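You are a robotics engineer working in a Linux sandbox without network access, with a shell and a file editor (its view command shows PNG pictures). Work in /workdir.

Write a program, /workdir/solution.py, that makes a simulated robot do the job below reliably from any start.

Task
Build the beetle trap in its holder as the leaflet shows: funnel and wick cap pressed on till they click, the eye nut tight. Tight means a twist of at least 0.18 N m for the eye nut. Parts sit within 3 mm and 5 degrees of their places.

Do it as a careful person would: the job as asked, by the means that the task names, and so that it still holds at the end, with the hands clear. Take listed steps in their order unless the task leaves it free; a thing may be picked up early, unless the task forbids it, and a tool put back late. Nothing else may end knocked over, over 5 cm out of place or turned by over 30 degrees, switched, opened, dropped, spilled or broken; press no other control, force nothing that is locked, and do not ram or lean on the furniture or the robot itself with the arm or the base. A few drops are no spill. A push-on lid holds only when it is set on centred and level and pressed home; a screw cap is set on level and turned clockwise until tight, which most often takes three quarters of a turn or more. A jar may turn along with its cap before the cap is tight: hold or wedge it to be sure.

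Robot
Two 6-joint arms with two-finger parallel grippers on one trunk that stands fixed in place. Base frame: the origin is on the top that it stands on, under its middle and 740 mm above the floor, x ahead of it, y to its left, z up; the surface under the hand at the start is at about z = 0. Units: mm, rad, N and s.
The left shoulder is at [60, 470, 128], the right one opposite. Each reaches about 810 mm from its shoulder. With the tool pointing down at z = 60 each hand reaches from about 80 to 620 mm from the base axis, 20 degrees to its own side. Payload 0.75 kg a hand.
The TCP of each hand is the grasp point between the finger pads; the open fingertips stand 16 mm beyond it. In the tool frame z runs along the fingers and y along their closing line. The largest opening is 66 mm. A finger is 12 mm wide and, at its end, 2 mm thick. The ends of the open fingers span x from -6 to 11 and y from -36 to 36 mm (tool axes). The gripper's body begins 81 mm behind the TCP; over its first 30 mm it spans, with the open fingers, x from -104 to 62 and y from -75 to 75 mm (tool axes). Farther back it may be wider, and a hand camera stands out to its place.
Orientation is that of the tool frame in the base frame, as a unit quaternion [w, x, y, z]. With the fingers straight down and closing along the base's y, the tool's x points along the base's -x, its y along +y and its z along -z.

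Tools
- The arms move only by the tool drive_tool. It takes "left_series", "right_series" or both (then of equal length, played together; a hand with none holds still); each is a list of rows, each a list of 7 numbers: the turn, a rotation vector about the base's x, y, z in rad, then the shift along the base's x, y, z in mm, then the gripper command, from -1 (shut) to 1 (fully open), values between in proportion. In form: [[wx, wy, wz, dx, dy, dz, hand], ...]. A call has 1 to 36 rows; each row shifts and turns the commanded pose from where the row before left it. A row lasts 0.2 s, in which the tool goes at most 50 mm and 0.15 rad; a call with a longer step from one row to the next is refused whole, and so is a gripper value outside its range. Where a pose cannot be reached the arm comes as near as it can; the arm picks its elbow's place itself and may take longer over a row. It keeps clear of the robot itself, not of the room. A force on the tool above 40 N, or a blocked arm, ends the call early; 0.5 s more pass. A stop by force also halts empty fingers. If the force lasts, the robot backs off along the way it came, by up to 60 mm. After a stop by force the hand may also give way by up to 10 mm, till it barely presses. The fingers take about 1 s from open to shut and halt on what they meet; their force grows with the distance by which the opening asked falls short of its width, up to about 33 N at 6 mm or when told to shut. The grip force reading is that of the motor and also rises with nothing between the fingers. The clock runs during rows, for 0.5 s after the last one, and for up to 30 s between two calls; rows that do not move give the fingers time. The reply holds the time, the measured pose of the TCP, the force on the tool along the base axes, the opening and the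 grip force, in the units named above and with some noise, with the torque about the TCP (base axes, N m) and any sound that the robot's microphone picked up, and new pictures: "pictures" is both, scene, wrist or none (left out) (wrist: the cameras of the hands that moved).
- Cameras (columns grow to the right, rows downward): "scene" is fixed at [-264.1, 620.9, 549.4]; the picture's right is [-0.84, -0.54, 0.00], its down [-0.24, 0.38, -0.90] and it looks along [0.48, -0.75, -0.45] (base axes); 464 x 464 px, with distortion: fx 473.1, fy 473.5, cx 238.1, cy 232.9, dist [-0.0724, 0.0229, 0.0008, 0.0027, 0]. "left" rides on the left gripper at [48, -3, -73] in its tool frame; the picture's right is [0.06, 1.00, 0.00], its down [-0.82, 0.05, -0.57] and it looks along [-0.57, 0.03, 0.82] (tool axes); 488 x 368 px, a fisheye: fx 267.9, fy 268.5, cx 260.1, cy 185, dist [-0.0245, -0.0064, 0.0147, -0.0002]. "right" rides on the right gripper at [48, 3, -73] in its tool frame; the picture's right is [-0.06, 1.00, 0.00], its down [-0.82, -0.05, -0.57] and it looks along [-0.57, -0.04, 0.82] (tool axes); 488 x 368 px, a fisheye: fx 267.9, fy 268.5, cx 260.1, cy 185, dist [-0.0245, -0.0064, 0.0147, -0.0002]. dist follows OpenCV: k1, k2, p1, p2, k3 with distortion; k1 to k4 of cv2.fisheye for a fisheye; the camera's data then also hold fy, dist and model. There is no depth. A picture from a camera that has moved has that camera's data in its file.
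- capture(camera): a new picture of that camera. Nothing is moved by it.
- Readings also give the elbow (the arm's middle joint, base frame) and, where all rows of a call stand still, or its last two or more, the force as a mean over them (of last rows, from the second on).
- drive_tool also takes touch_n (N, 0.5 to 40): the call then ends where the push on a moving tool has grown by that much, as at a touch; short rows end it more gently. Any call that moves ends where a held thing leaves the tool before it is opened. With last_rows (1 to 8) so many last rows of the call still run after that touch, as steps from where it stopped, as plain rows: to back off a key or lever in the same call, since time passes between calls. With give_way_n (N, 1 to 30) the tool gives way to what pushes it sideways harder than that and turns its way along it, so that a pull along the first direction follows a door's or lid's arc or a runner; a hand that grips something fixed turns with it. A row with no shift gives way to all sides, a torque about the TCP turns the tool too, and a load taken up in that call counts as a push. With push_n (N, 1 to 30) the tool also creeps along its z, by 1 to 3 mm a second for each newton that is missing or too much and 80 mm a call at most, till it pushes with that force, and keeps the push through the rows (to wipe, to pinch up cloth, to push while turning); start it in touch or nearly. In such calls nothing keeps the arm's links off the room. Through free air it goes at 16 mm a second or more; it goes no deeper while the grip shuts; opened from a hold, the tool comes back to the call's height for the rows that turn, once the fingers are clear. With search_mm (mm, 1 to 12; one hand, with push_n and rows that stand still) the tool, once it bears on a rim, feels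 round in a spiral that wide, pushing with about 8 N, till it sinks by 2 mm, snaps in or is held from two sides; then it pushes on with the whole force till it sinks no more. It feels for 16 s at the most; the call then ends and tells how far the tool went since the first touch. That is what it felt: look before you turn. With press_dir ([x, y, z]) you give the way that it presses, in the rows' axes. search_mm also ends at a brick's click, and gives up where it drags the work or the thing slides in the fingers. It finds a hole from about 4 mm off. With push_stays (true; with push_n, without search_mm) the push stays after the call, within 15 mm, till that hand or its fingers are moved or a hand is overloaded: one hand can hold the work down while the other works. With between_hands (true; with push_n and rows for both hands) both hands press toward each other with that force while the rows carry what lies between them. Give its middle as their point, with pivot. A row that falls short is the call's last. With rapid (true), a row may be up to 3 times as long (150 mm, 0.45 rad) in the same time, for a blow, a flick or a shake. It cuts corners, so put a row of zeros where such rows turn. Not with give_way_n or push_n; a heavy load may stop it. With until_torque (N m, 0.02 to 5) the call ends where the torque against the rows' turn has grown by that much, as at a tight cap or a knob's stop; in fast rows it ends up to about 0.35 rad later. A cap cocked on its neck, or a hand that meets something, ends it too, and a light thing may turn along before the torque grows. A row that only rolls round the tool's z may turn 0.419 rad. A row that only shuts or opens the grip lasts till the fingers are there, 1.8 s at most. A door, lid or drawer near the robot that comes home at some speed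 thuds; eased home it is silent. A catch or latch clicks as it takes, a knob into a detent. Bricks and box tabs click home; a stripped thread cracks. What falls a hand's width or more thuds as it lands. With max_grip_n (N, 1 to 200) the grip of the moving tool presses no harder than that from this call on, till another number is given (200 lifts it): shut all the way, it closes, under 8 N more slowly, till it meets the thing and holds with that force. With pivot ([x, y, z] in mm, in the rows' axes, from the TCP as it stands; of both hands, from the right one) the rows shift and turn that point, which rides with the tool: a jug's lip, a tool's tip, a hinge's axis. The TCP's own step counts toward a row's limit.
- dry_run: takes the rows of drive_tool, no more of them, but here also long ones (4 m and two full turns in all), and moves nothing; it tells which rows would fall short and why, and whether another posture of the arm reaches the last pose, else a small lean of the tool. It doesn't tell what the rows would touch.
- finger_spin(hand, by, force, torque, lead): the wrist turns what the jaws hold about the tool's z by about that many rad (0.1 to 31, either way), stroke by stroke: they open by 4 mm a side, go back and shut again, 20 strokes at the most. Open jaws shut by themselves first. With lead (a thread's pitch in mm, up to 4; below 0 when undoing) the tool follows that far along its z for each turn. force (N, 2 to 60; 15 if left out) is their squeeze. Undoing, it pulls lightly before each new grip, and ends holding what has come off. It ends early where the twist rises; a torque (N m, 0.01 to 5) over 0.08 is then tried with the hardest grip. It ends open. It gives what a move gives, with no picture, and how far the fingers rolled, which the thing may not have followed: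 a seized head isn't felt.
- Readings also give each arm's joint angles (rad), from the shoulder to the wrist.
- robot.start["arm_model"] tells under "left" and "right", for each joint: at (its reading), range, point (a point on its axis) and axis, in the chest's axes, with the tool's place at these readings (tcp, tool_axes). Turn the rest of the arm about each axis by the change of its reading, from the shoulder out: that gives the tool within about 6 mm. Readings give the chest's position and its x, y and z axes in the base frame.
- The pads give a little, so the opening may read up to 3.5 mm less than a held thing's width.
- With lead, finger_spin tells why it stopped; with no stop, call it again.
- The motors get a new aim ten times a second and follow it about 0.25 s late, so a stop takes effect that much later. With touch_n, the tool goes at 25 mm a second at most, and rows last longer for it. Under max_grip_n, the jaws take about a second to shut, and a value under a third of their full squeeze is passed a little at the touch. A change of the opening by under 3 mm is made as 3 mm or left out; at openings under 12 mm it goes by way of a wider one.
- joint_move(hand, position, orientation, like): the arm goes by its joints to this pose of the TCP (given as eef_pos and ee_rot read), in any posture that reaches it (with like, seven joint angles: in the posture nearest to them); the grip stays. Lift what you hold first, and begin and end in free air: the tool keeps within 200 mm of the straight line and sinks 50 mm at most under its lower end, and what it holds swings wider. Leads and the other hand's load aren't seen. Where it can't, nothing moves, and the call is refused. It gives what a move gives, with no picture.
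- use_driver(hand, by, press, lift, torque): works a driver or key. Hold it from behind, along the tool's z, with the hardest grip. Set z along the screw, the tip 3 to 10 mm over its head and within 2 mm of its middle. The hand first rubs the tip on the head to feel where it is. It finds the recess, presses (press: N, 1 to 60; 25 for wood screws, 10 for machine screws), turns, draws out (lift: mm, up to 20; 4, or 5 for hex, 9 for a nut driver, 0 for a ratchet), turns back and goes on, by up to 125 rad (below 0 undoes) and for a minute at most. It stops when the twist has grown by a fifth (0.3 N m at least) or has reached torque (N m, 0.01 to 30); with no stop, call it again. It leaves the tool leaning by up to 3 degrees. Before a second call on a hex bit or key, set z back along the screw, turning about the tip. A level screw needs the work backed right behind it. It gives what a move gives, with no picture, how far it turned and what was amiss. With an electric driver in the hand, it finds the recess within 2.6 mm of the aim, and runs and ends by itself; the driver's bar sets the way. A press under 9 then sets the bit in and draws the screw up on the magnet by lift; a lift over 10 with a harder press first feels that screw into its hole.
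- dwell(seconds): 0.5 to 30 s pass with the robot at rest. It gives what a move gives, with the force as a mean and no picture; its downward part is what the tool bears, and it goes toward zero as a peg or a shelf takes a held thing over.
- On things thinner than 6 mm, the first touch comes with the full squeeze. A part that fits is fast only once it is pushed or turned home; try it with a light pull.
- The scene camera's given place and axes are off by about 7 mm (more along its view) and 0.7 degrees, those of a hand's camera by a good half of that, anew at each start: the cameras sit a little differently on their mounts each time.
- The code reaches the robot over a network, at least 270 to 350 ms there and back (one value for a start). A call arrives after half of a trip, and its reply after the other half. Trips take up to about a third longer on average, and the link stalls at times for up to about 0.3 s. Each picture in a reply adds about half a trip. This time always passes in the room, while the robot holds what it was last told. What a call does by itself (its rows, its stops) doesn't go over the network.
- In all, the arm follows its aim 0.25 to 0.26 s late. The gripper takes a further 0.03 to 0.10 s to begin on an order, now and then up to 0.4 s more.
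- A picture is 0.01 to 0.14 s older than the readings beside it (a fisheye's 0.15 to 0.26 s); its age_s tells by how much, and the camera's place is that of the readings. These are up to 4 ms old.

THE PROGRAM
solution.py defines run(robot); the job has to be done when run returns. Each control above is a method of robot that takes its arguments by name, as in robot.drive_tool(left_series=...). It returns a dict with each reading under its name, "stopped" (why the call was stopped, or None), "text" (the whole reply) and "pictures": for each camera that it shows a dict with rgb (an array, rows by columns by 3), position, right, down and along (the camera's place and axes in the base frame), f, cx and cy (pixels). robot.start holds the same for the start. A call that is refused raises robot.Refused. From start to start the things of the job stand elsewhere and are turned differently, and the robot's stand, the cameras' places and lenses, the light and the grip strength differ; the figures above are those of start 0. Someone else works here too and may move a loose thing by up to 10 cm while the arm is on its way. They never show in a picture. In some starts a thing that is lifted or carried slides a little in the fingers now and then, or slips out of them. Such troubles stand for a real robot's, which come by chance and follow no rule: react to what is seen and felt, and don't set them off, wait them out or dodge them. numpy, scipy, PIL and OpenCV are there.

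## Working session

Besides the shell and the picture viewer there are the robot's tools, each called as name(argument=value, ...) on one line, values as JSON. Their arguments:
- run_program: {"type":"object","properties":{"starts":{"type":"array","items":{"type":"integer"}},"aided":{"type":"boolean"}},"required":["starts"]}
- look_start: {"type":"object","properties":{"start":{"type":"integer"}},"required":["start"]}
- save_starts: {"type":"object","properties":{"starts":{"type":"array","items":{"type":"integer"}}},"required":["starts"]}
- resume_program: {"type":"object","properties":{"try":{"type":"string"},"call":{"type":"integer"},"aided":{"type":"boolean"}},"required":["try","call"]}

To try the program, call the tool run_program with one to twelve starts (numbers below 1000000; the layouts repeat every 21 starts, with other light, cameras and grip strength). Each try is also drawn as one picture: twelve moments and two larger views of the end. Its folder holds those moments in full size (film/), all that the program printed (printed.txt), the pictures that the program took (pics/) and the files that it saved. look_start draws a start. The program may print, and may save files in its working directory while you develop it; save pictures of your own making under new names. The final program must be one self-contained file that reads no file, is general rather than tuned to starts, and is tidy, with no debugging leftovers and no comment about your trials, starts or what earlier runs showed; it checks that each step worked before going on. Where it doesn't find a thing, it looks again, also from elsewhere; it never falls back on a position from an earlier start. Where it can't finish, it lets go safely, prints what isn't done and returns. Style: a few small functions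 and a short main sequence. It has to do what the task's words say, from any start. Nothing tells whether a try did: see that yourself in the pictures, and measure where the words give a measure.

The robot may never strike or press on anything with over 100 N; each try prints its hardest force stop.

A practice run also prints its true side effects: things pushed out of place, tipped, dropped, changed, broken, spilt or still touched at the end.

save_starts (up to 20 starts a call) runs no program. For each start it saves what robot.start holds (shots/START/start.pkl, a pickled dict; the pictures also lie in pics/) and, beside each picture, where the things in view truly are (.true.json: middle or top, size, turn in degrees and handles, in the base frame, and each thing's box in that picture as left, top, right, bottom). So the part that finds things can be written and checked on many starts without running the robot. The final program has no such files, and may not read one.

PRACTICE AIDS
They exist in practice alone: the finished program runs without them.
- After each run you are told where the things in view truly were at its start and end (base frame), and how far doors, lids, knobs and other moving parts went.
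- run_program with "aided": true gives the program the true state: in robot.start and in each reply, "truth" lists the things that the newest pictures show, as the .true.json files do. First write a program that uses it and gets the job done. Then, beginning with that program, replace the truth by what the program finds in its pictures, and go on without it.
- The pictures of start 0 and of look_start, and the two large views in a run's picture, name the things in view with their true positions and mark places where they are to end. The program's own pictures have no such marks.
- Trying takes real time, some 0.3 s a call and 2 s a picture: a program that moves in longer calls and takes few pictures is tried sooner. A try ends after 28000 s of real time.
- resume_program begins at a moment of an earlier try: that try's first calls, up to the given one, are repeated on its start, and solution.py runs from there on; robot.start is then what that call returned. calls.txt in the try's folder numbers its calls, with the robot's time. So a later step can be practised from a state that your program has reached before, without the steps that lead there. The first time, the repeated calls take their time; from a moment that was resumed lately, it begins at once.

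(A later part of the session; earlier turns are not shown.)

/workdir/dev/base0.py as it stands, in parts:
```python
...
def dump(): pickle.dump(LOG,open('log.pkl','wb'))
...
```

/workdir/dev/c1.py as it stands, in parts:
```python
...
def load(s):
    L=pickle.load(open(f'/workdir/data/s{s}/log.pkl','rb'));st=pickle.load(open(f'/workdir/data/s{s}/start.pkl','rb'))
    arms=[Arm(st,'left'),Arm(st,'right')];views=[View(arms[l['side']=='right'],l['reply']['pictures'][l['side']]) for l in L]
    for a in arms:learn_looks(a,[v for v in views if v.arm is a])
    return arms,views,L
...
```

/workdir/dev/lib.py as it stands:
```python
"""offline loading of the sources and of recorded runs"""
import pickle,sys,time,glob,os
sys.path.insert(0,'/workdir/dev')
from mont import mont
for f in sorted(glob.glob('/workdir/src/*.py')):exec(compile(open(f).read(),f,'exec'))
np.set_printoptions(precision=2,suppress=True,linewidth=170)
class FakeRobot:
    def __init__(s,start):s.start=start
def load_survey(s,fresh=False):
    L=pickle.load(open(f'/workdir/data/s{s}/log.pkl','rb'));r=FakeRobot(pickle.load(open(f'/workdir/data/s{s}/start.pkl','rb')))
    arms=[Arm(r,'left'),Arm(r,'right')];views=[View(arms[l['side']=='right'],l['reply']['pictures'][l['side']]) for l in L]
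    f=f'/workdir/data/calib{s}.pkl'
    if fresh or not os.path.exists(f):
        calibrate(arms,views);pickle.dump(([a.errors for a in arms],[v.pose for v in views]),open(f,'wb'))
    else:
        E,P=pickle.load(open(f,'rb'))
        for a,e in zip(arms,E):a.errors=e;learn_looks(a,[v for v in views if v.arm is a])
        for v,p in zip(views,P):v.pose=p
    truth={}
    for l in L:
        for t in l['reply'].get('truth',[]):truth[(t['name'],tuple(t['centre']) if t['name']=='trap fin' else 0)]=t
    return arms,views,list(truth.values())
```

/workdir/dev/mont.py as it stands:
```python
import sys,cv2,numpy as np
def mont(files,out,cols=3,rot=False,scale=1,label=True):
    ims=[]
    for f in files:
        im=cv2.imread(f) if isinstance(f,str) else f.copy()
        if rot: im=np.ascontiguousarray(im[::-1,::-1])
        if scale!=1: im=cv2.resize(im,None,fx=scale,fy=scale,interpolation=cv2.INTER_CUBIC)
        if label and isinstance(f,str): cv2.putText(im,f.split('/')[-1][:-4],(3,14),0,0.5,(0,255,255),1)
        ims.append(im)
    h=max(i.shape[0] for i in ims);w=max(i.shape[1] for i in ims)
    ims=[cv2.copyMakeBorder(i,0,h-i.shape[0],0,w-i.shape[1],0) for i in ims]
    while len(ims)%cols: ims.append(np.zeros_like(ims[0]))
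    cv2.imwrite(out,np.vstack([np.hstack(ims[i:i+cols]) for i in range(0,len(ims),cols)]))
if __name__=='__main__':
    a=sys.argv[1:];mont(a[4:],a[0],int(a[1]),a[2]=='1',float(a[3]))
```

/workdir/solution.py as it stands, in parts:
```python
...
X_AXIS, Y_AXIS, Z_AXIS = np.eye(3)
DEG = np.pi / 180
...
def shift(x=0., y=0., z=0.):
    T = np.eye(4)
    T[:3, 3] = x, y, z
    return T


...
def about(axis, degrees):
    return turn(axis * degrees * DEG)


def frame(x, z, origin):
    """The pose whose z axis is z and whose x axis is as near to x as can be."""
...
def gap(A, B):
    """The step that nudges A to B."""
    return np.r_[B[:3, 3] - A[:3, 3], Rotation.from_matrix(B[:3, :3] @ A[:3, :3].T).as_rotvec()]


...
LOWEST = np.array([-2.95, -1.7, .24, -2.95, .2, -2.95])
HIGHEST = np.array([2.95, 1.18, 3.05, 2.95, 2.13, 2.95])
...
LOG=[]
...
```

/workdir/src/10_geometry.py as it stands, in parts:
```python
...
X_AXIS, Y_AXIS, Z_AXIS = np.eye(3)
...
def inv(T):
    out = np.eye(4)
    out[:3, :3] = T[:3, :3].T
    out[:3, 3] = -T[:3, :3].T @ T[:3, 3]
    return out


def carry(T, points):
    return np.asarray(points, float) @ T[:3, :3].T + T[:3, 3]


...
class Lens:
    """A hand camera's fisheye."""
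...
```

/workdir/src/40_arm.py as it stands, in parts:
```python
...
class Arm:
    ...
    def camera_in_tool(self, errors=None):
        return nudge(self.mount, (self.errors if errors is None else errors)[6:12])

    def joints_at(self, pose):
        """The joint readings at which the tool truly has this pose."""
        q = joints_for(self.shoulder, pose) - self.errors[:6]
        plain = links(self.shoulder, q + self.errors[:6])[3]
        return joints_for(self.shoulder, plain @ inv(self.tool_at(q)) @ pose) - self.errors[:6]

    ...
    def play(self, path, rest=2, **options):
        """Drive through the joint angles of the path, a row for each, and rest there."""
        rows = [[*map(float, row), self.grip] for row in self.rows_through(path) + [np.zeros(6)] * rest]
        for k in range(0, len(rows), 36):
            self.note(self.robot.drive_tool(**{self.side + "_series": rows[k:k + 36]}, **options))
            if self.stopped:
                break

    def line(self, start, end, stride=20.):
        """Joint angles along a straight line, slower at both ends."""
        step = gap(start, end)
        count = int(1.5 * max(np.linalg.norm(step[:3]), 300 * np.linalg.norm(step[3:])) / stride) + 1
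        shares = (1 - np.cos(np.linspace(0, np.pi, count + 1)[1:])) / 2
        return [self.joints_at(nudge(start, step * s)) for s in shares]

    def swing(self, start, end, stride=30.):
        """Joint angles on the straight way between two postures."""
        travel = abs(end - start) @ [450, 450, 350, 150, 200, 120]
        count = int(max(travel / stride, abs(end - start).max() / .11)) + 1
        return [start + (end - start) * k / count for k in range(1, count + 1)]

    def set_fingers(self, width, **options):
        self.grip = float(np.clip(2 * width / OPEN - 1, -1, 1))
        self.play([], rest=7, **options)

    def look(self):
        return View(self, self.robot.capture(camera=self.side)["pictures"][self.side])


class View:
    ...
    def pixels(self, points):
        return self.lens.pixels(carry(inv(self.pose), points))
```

```bash
cd /workdir && cat > dev/xbase.py <<'E'
import pickle
np.set_printoptions(precision=1,suppress=True,linewidth=170)
DOWN=np.diag([-1.,1,-1,1]);LOG=[]
def setup(robot,s):
    arms=[Arm(robot,'left'),Arm(robot,'right')]
    for a,e in zip(arms,pickle.load(open(f'/workdir/data/calib{s}.pkl','rb'))[0]):a.errors=e
    return arms
def go(a,T,line=False,stride=20,fix=1):
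    q=a.joints_at(T)
    if (q<LOWEST).any() or (q>HIGHEST).any():print('limit',a.side,T[:3,3],q/DEG);return False
    a.play(a.line(a.pose,T,stride) if line else a.swing(a.joints,q))
    e=gap(T,a.pose)
    for _ in range(fix):
        if np.linalg.norm(gap(T,a.pose)[:3])>1.5:a.play(a.line(a.pose,T,5))
    print(a.side,T[:3,3],e*[1,1,1,57,57,57],gap(T,a.pose)*[1,1,1,57,57,57],a.stopped or '')
    return True
def aimed(arm,eye,target,up=Z_AXIS,off=22):
    T=frame(up,np.subtract(target,eye),eye)@about(Y_AXIS,off)
    return T@shift(*-arm.camera_in_tool()[:3,3])
def snap(a,arms,tag=''):
    v=a.look();LOG.append(dict(tag=tag,side=a.side,rgb=v.rgb,pose=v.pose,tools={b.side:b.pose for b in arms},widths={b.side:b.width for b in arms}));pickle.dump(LOG,open('views.pkl','wb'))
E
cat > dev/x5.py <<'E'
def run(robot):
    arms=L,R=setup(robot,0)
    go(R,shift(200,-300,300)@DOWN);go(L,shift(300,300,300)@DOWN)
    H=shift(220,-130,260)
    for w,eye,yaws in((66,(250,130,330),(-90,-45,0,45,90,135,180)),(66,(230,30,270),(-90,0,45,90,180)),(20,(230,30,270),(180,90,0)),(0,(230,30,270),(0,))):
        go(L,aimed(L,eye,(220,-130,eye[2]+10)),fix=0);R.set_fingers(w)
        for y in yaws:
            if go(R,H@about(Z_AXIS,y)@DOWN,fix=0):snap(L,arms,f'hand {w} {y}')
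    go(R,shift(200,-300,300)@DOWN)
    for w in(10,20,30,40,50,66):R.set_fingers(w);print(w,R.width);snap(R,arms,f'own {w}')
    F=shift(243,94,0)@about(Z_AXIS,-9)
    go(L,shift(300,250,300)@DOWN);L.set_fingers(24)
    go(L,F@shift(0,0,190)@DOWN);snap(L,arms,'fin');go(L,F@shift(0,0,112)@DOWN,True);snap(L,arms,'fin')
    L.set_fingers(0);print(L.width);snap(L,arms,'held')
    go(L,F@shift(0,0,260)@DOWN,True);snap(L,arms,'held')
    go(L,shift(243,60,330)@DOWN,True)
    for eye in((243,-110,275),(150,-90,300),(300,-80,230)):
        if go(R,aimed(R,eye,(243,60,285)),fix=0):snap(R,arms,'fin')
E
cat src/*.py dev/xbase.py dev/x5.py > solution.py
cat > dev/vm.py <<'E'
import sys,pickle,cv2,numpy as np
sys.path.insert(0,'/workdir/dev')
from mont import mont
L=pickle.load(open(f'/workdir/runs/{sys.argv[1]}/views.pkl','rb'));N=len(L);ims=[];sc=float(sys.argv[4])
for i in eval(sys.argv[2]):
    l=L[i];im=np.ascontiguousarray(l['rgb'][...,::-1]);im=(255*(im/255.)**.8).astype(np.uint8)
    if l['pose'][2,1]>0:im=np.ascontiguousarray(im[::-1,::-1])
    im=cv2.resize(im,None,fx=sc,fy=sc,interpolation=cv2.INTER_CUBIC);cv2.putText(im,f"{i} {l['tag']}",(3,14),0,0.5,(0,255,255),1);ims.append(im)
mont(ims,'/workdir/m.png',int(sys.argv[3]))
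E
```

```text
(no output)
```

run_program(starts=[0], aided=true)

```text
start 0: the program ran to its end; ended at 195 s after 82 calls; force stops 0; side effects: bt fin3 is still touched; bt funnel is still touched; picture: runs/015_start0/film.png
truly, at the start (base frame, mm): catch jar middle [63.0, 135.0, 38.0], turned 152.0 degrees; drain strainer middle [400.0, 70.0, 29.0], turned 140.0 degrees; trap fin middle [269.0, 228.0, 70.0], turned -9.0 degrees; trap fin middle [261.0, 183.0, 70.0], turned -9.0 degrees; trap fin middle [254.0, 139.0, 70.0], turned -9.0 degrees; trap fin middle [247.0, 94.0, 70.0], turned -9.0 degrees; trap roof middle [361.0, -419.0, 12.0], turned 63.0 degrees; lure vial middle [365.0, 201.0, 30.0], turned -74.0 degrees; trap funnel middle [372.0, -161.0, 77.0], turned 162.0 degrees; eye nut middle [265.0, -270.0, 8.0], turned -174.0 degrees; wick cap middle [201.0, -330.0, 10.0], turned -147.0 degrees; fin rack middle [234.0, 165.0, 22.0], turned -99.0 degrees; trap leaflet middle [624.0, -81.0, 133.0], turned -90.0 degrees
truly, at the end (base frame, mm): catch jar middle [63.0, 135.0, 38.0], turned 152.0 degrees; drain strainer middle [400.0, 70.0, 29.0], turned 140.0 degrees; trap fin middle [269.0, 228.0, 70.0], turned -9.0 degrees; trap fin middle [261.0, 183.0, 70.0], turned -9.0 degrees; trap fin middle [254.0, 139.0, 70.0], turned -9.0 degrees; trap fin middle [249.0, 93.0, 220.0], turned -10.0 degrees; trap roof middle [361.0, -419.0, 12.0], turned 63.0 degrees; lure vial middle [365.0, 201.0, 30.0], turned -74.0 degrees; trap funnel middle [384.0, -176.0, 77.0], turned 149.0 degrees; eye nut middle [265.0, -270.0, 8.0], turned -174.0 degrees; wick cap middle [201.0, -330.0, 10.0], turned -147.0 degrees; fin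 rack middle [234.0, 165.0, 22.0], turned -99.0 degrees; trap leaflet middle [624.0, -81.0, 133.0], turned -90.0 degrees
 -0.3 -0.4 -0.3 -0. ] 
right [ 220. -130.  260.] [-1.1  0.6 -0.9 -0.3  0.2 -0. ] [-1.1  0.6 -0.9 -0.3  0.2 -0. ] 
right [ 220. -130.  260.] [-0.7 -0.7 -0.4 -0.   0.6 -0. ] [-0.7 -0.7 -0.4 -0.   0.6 -0. ] 
right [ 220. -130.  260.] [ 0.3 -0.9 -0.4 -0.1  0.3 -0.2] [ 0.3 -0.9 -0.4 -0.1  0.3 -0.2] 
right [ 220. -130.  260.] [ 0.1 -0.1  3.1  0.2  0.2 -0. ] [ 0.1 -0.1  3.1  0.2  0.2 -0. ] 
right [ 220. -130.  260.] [ 0.5  0.4  0.9  0.1  0.2 -0. ] [ 0.5  0.4  0.9  0.1  0.2 -0. ] 
right [ 220. -130.  260.] [-0.3  0.6 -0.   0.1  0.  -0.1] [-0.3  0.6 -0.   0.1  0.  -0.1] 
left [221.1 -63.7 256. ] [ 0.3 -0.7 -2.9  0.   0.1 -0.3] [ 0.3 -0.7 -2.9  0.   0.1 -0.3] 
right [ 220. -130.  260.] [-0.3 -0.1 -1.2 -0.2  0.2  0.6] [-0.3 -0.1 -1.2 -0.2  0.2  0.6] 
right [ 220. -130.  260.] [-0.7 -0.1 -0.4 -0.1  0.1 -0.7] [-0.7 -0.1 -0.4 -0.1  0.1 -0.7] 
right [ 220. -130.  260.] [-0.6  0.8  2.4  0.3  0.1  0.3] [-0.6  0.8  2.4  0.3  0.1  0.3] 
right [ 220. -130.  260.] [ 0.1 -0.2  1.7 -0.  -0.2 -0.3] [ 0.1 -0.2  1.7 -0.  -0.2 -0.3] 
right [ 220. -130.  260.] [ 0.   0.5 -1.4  0.  -0.2  0.1] [ 0.   0.5 -1.4  0.  -0.2  0.1] 
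left [221.1 -63.7 256. ] [ 0.6 -1.5 -2.9  0.1  0.2  0.1] [ 0.6 -1.5 -2.9  0.1  0.2  0.1] 
right [ 220. -130.  260.] [-0.9 -0.2  0.2 -0.2  0.1  0.1] [-0.9 -0.2  0.2 -0.2  0.1  0.1] 
right [ 220. -130.  260.] [ 0.2  0.8  0.4  0.2 -0.2  0.3] [ 0.2  0.8  0.4  0.2 -0.2  0.3] 
right [ 220. -130.  260.] [ 0.5 -0.3 -0.2  0.1  0.4 -0. ] [ 0.5 -0.3 -0.2  0.1  0.4 -0. ] 
left [221.1 -63.7 256. ] [-0.7 -0.5  0.6  0.  -0.  -0. ] [-0.7 -0.5  0.6  0.  -0.  -0. ] 
right [ 220. -130.  260.] [ 1.  -0.6 -0.2  0.1  0.2 -0.2] [ 1.  -0.6 -0.2  0.1  0.2 -0.2] 
right [ 200. -300.  300.] [-0.3  1.4 -1.8 -0.3 -0.1  0.2] [-1.1  0.  -0.5 -0.1 -0.2 -0.1] 
10 10.1
20 19.9
30 30.0
40 40.1
50 49.9
66 66.0
left [300. 250. 300.] [-1.6  1.4  6.8  0.2  1.6 -0.7] [ 1.7  0.8 -0.9  0.1 -0.1  0.1] 
left [243.  94. 190.] [-0.3  1.2 -1.9  0.7  0.1  0. ] [ 0.5 -1.1 -1.7  0.1 -0.2 -0.1] 
left [243.  94. 112.] [-1.1  0.3  6.2 -0.4 -0.1  0. ] [-1.3  0.8 -0.3 -0.2 -0.1  0. ] 
1.9
left [243.  94. 260.] [ 0.7 -0.5 -0.4 -0.1  0.  -0.1] [ 0.7 -0.5 -0.4 -0.1  0.  -0.1] 
limit left [243.  60. 330.] [-66.9  31.9  21.6   1.1 123.9 -65.9]
right [237.1 -26.3 264.1] [ 1.6  1.  -1.4 -0.6  0.5 -0.2] [ 1.6  1.  -1.4 -0.6  0.5 -0.2] 
right [187.8 -17.8 277.2] [ 2.7 -0.1 -5.6 -0.5 -0.2 -0.2] [ 2.7 -0.1 -5.6 -0.5 -0.2 -0.2] 
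right [263.1  -5.1 243.5] [-14.8   1.6  23.2   2.   -1.4   1.6] [-14.8   1.6  23.2   2.   -1.4   1.6]
```

```bash
cd /workdir && python3 dev/vm.py 015_start0 "[0,2,4,6,7,8,10,11,12,13,14,15]" 4 1
```

```text
(no output)
```

View /workdir/m.png

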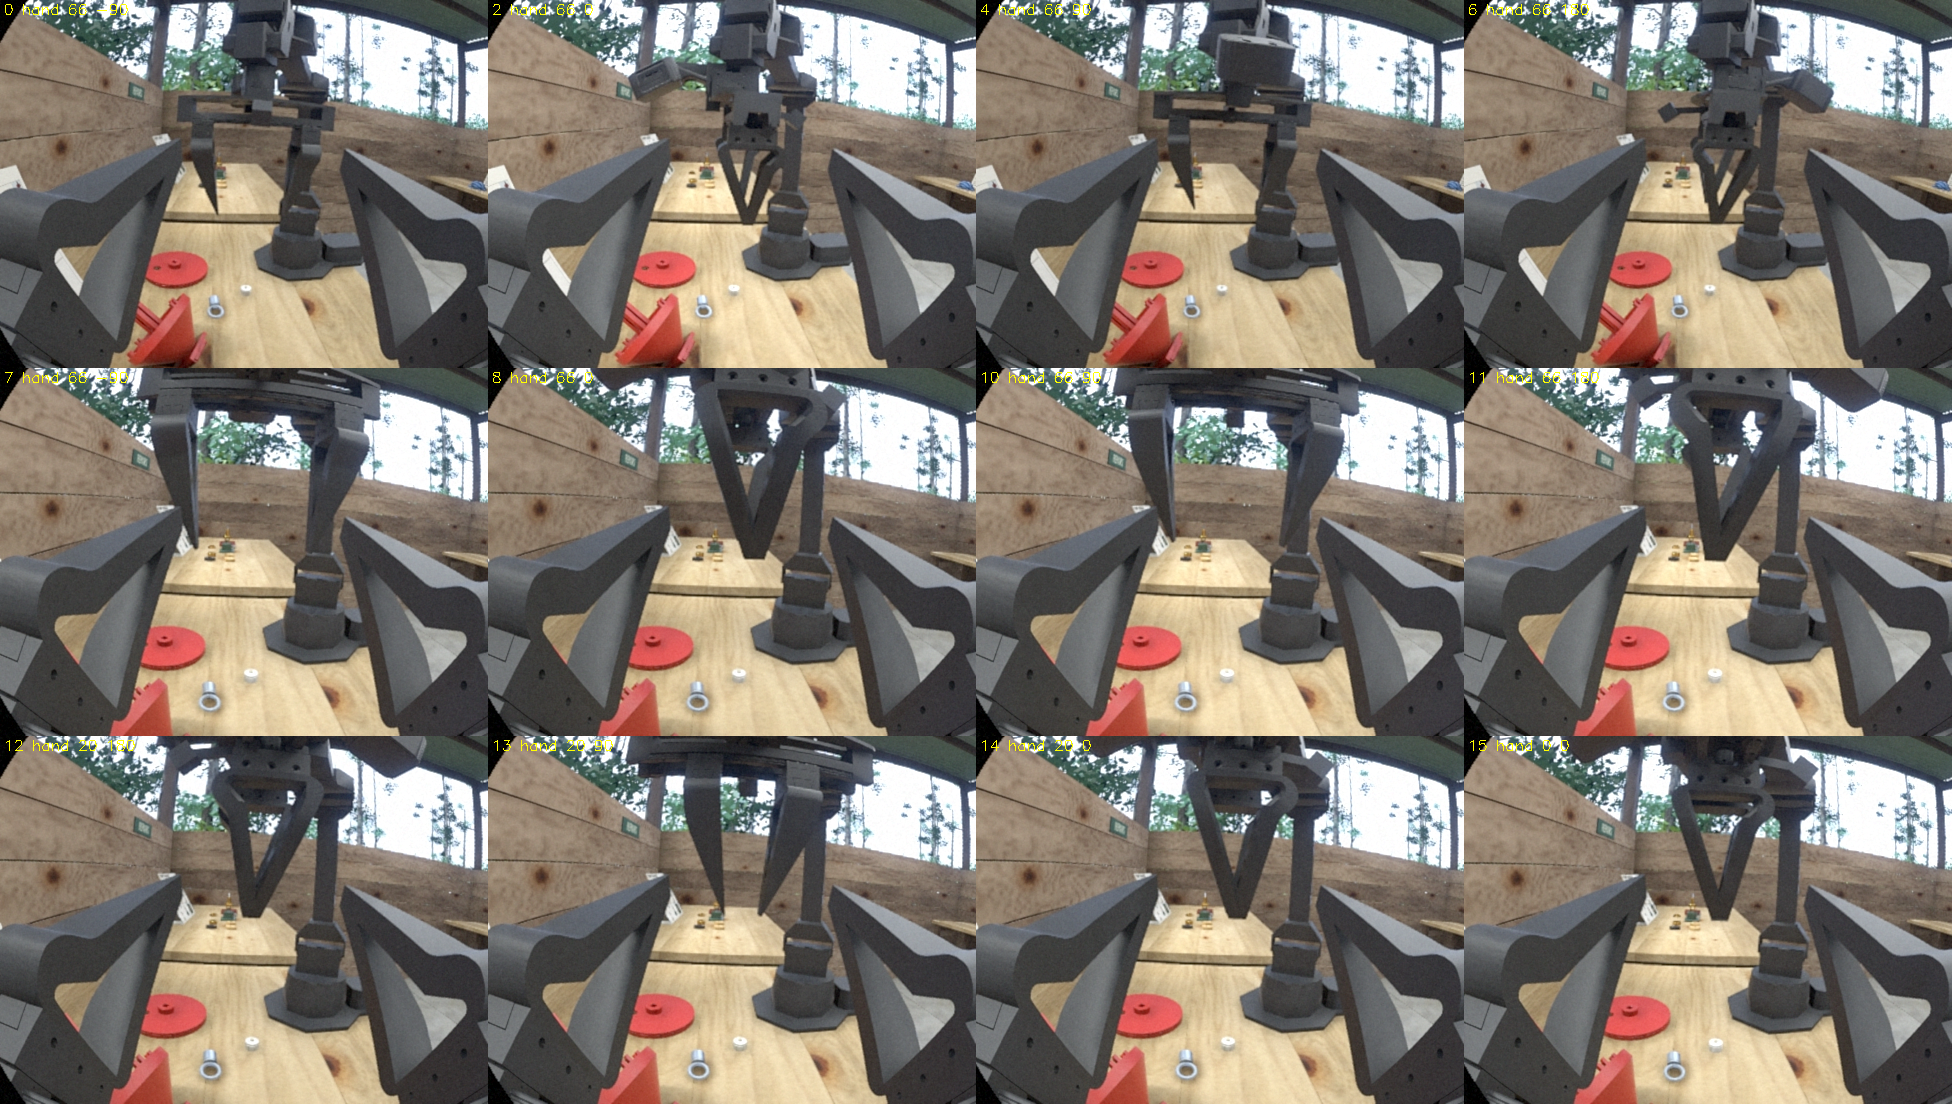

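```bash
cd /workdir && cat > dev/rect.py <<'E'
exec(open('/workdir/dev/lib.py').read())
LENS=Lens(pickle.load(open('/workdir/data/s0/start.pkl','rb'))['pictures']['left'])
def rect(l,T,u,v,ur,vr,off=(0,0,0),sc=3,grid=10,gamma=.6):
    """picture of the plane off+a*u+b*v in frame T; a to the right, b downward"""
    a,b=np.meshgrid(np.arange(ur[0],ur[1],1/sc),np.arange(vr[0],vr[1],np.sign(vr[1]-vr[0])/sc))
    P=np.array(off)+a[...,None]*u+b[...,None]*v;uv=LENS.pixels(carry(inv(l['pose'])@T,P)).astype(np.float32)
    im=cv2.remap(np.ascontiguousarray(l['rgb'][...,::-1]),uv,None,cv2.INTER_CUBIC);im=(255*(im/255.)**gamma).astype(np.uint8);o=im.copy()
    for x in range(int(np.ceil(ur[0]/grid))*grid,int(ur[1]),grid):
        p=int((x-ur[0])*sc);cv2.line(o,(p,0),(p,9999),(0,0,255) if x==0 else (255,255,0),1)
    for y in range(int(np.ceil(min(vr)/grid))*grid,int(max(vr)),grid):
        p=int(abs(y-vr[0])*sc);cv2.line(o,(0,p),(9999,p),(0,0,255) if y==0 else (255,255,0),1)
    im=cv2.addWeighted(im,.72,o,.28,0)
    for x in range(int(np.ceil(ur[0]/grid/2))*grid*2,int(ur[1]),grid*2):cv2.putText(im,str(x),(int((x-ur[0])*sc)-8,10),0,.35,(0,0,255),1)
    for y in range(int(np.ceil(min(vr)/grid/2))*grid*2,int(max(vr)),grid*2):cv2.putText(im,str(y),(0,int(abs(y-vr[0])*sc)+4),0,.35,(0,0,255),1)
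    return im
E
cat > t.py <<'E'
exec(open('/workdir/dev/rect.py').read())
L=pickle.load(open('runs/015_start0/views.pkl','rb'));T=lambda i:L[i]['tools']['right']
ims=[rect(L[2],T(2),X_AXIS,Z_AXIS,(-140,90),(-230,30),sc=2.6),rect(L[6],T(6),X_AXIS,Z_AXIS,(-140,90),(-230,30),sc=2.6),rect(L[0],T(0),Y_AXIS,Z_AXIS,(-115,115),(-230,30),sc=2.6)]
a=np.hstack(ims)
ims=[rect(L[8],T(8),X_AXIS,Z_AXIS,(-50,50),(-100,24),(0,38,0),sc=4.4),rect(L[12],T(12),X_AXIS,Z_AXIS,(-50,50),(-100,24),(0,-15,0),sc=4.4),rect(L[10],T(10),Y_AXIS,Z_AXIS,(-20,80),(-100,24),sc=4.4),rect(L[13],T(13),Y_AXIS,Z_AXIS,(-50,50),(-100,24),sc=4.4)]
mont([a,np.hstack(ims)],'m.png',1)
E
python3 t.py
```

```text
(no output)
```

View /workdir/m.png

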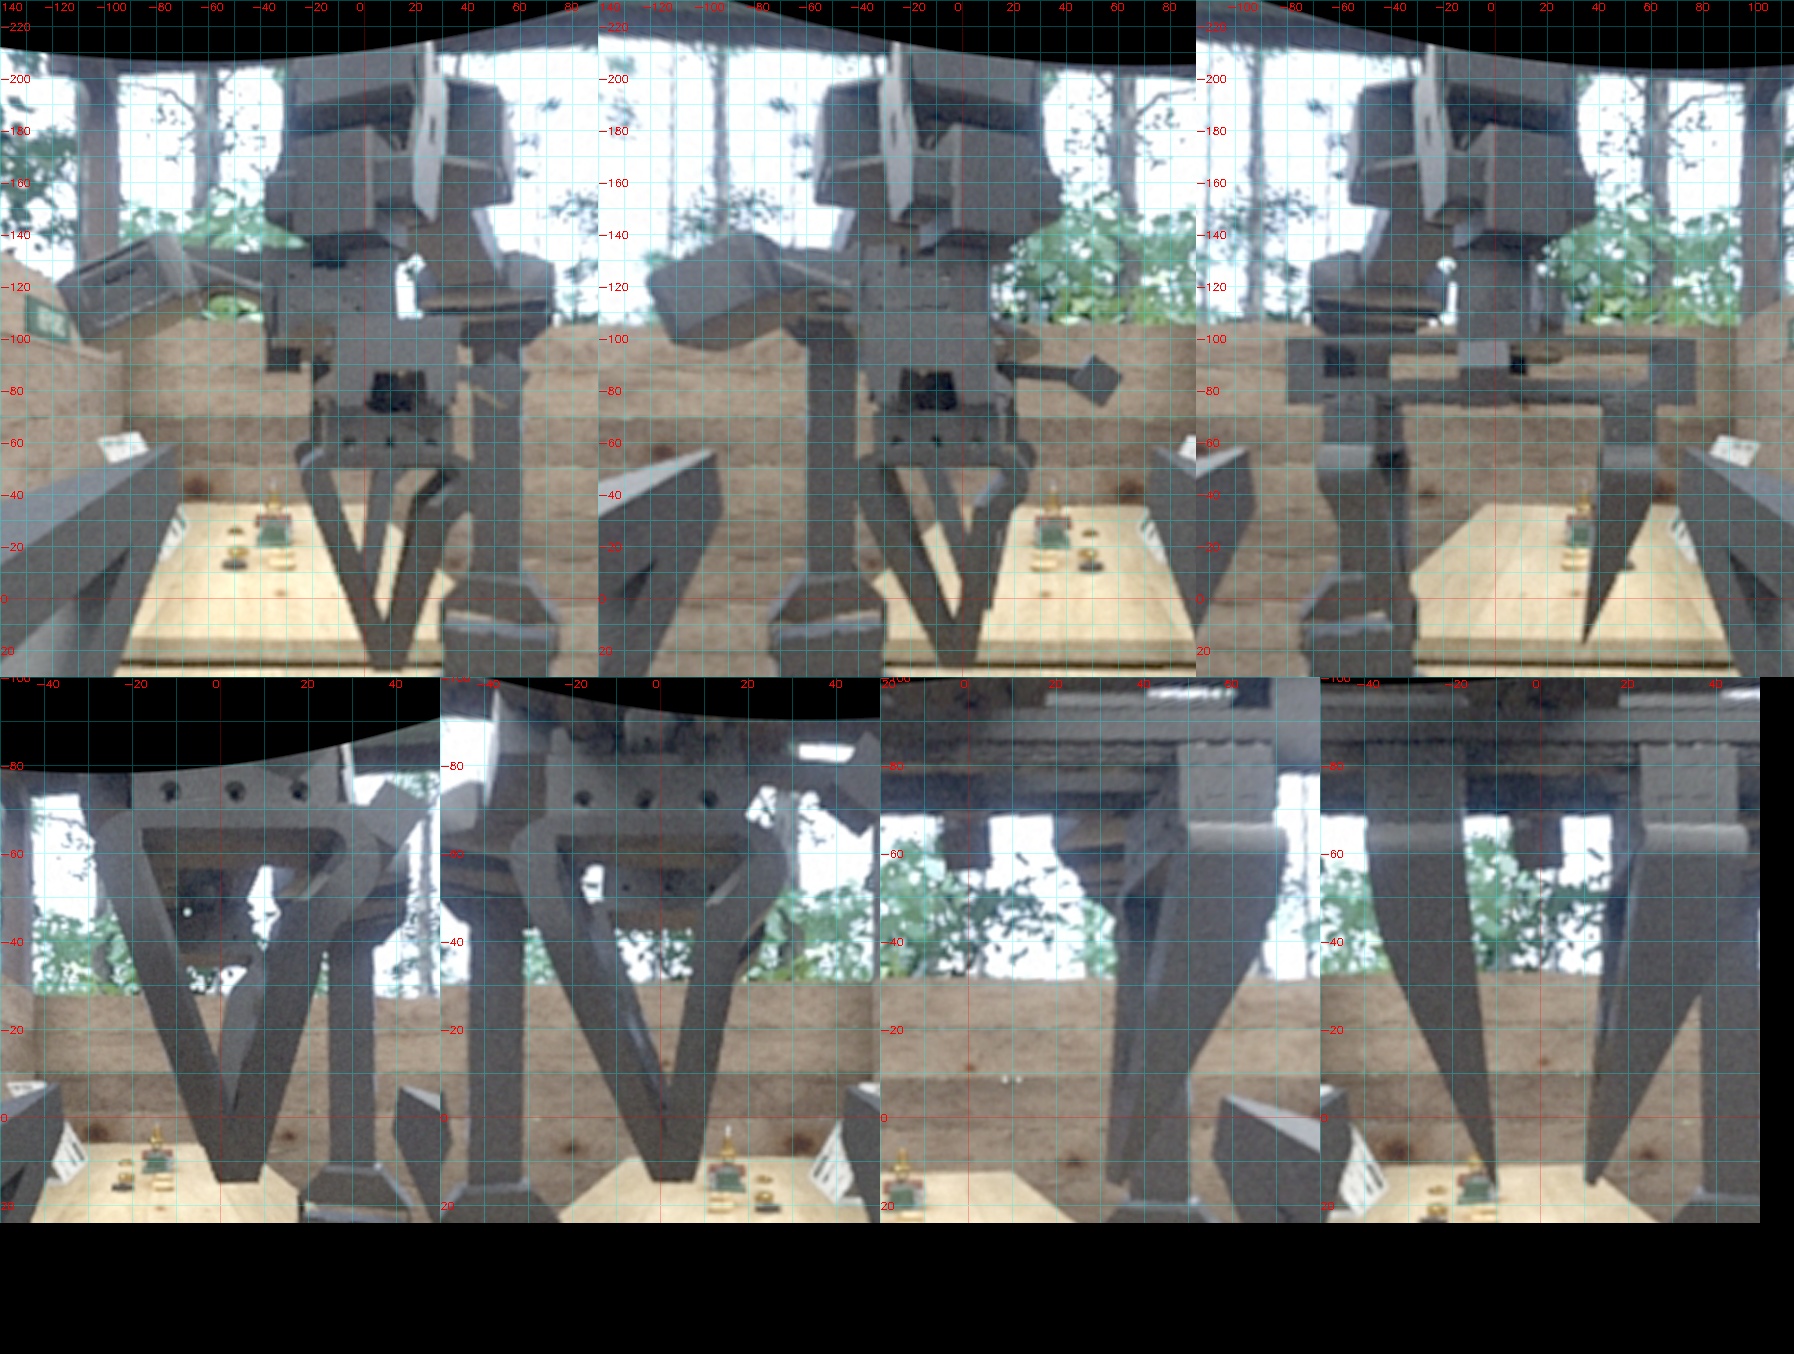

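```bash
cd /workdir && cat > t.py <<'E'
exec(open('/workdir/dev/rect.py').read())
L=pickle.load(open('runs/015_start0/views.pkl','rb'));T=lambda i:L[i]['tools']['left']
print([(i,l['tag']) for i,l in enumerate(L)][16:])
ims=[rect(L[i],T(i),-X_AXIS,Z_AXIS,(-50,50),(-35,120),sc=4.5,gamma=.8) for i in(26,27,28)]
raw=lambda i:np.ascontiguousarray(L[i]['rgb'][...,::-1])
b=np.vstack([raw(25),raw(26)])[:ims[0].shape[0]]
mont([np.hstack(ims+[b]),np.hstack([raw(i) for i in(16,18,22,23)])],'m.png',1)
E
python3 t.py
```

```text
[(16, 'own 10'), (17, 'own 20'), (18, 'own 30'), (19, 'own 40'), (20, 'own 50'), (21, 'own 66'), (22, 'fin'), (23, 'fin'), (24, 'held'), (25, 'held'), (26, 'fin'), (27, 'fin'), (28, 'fin')]
```

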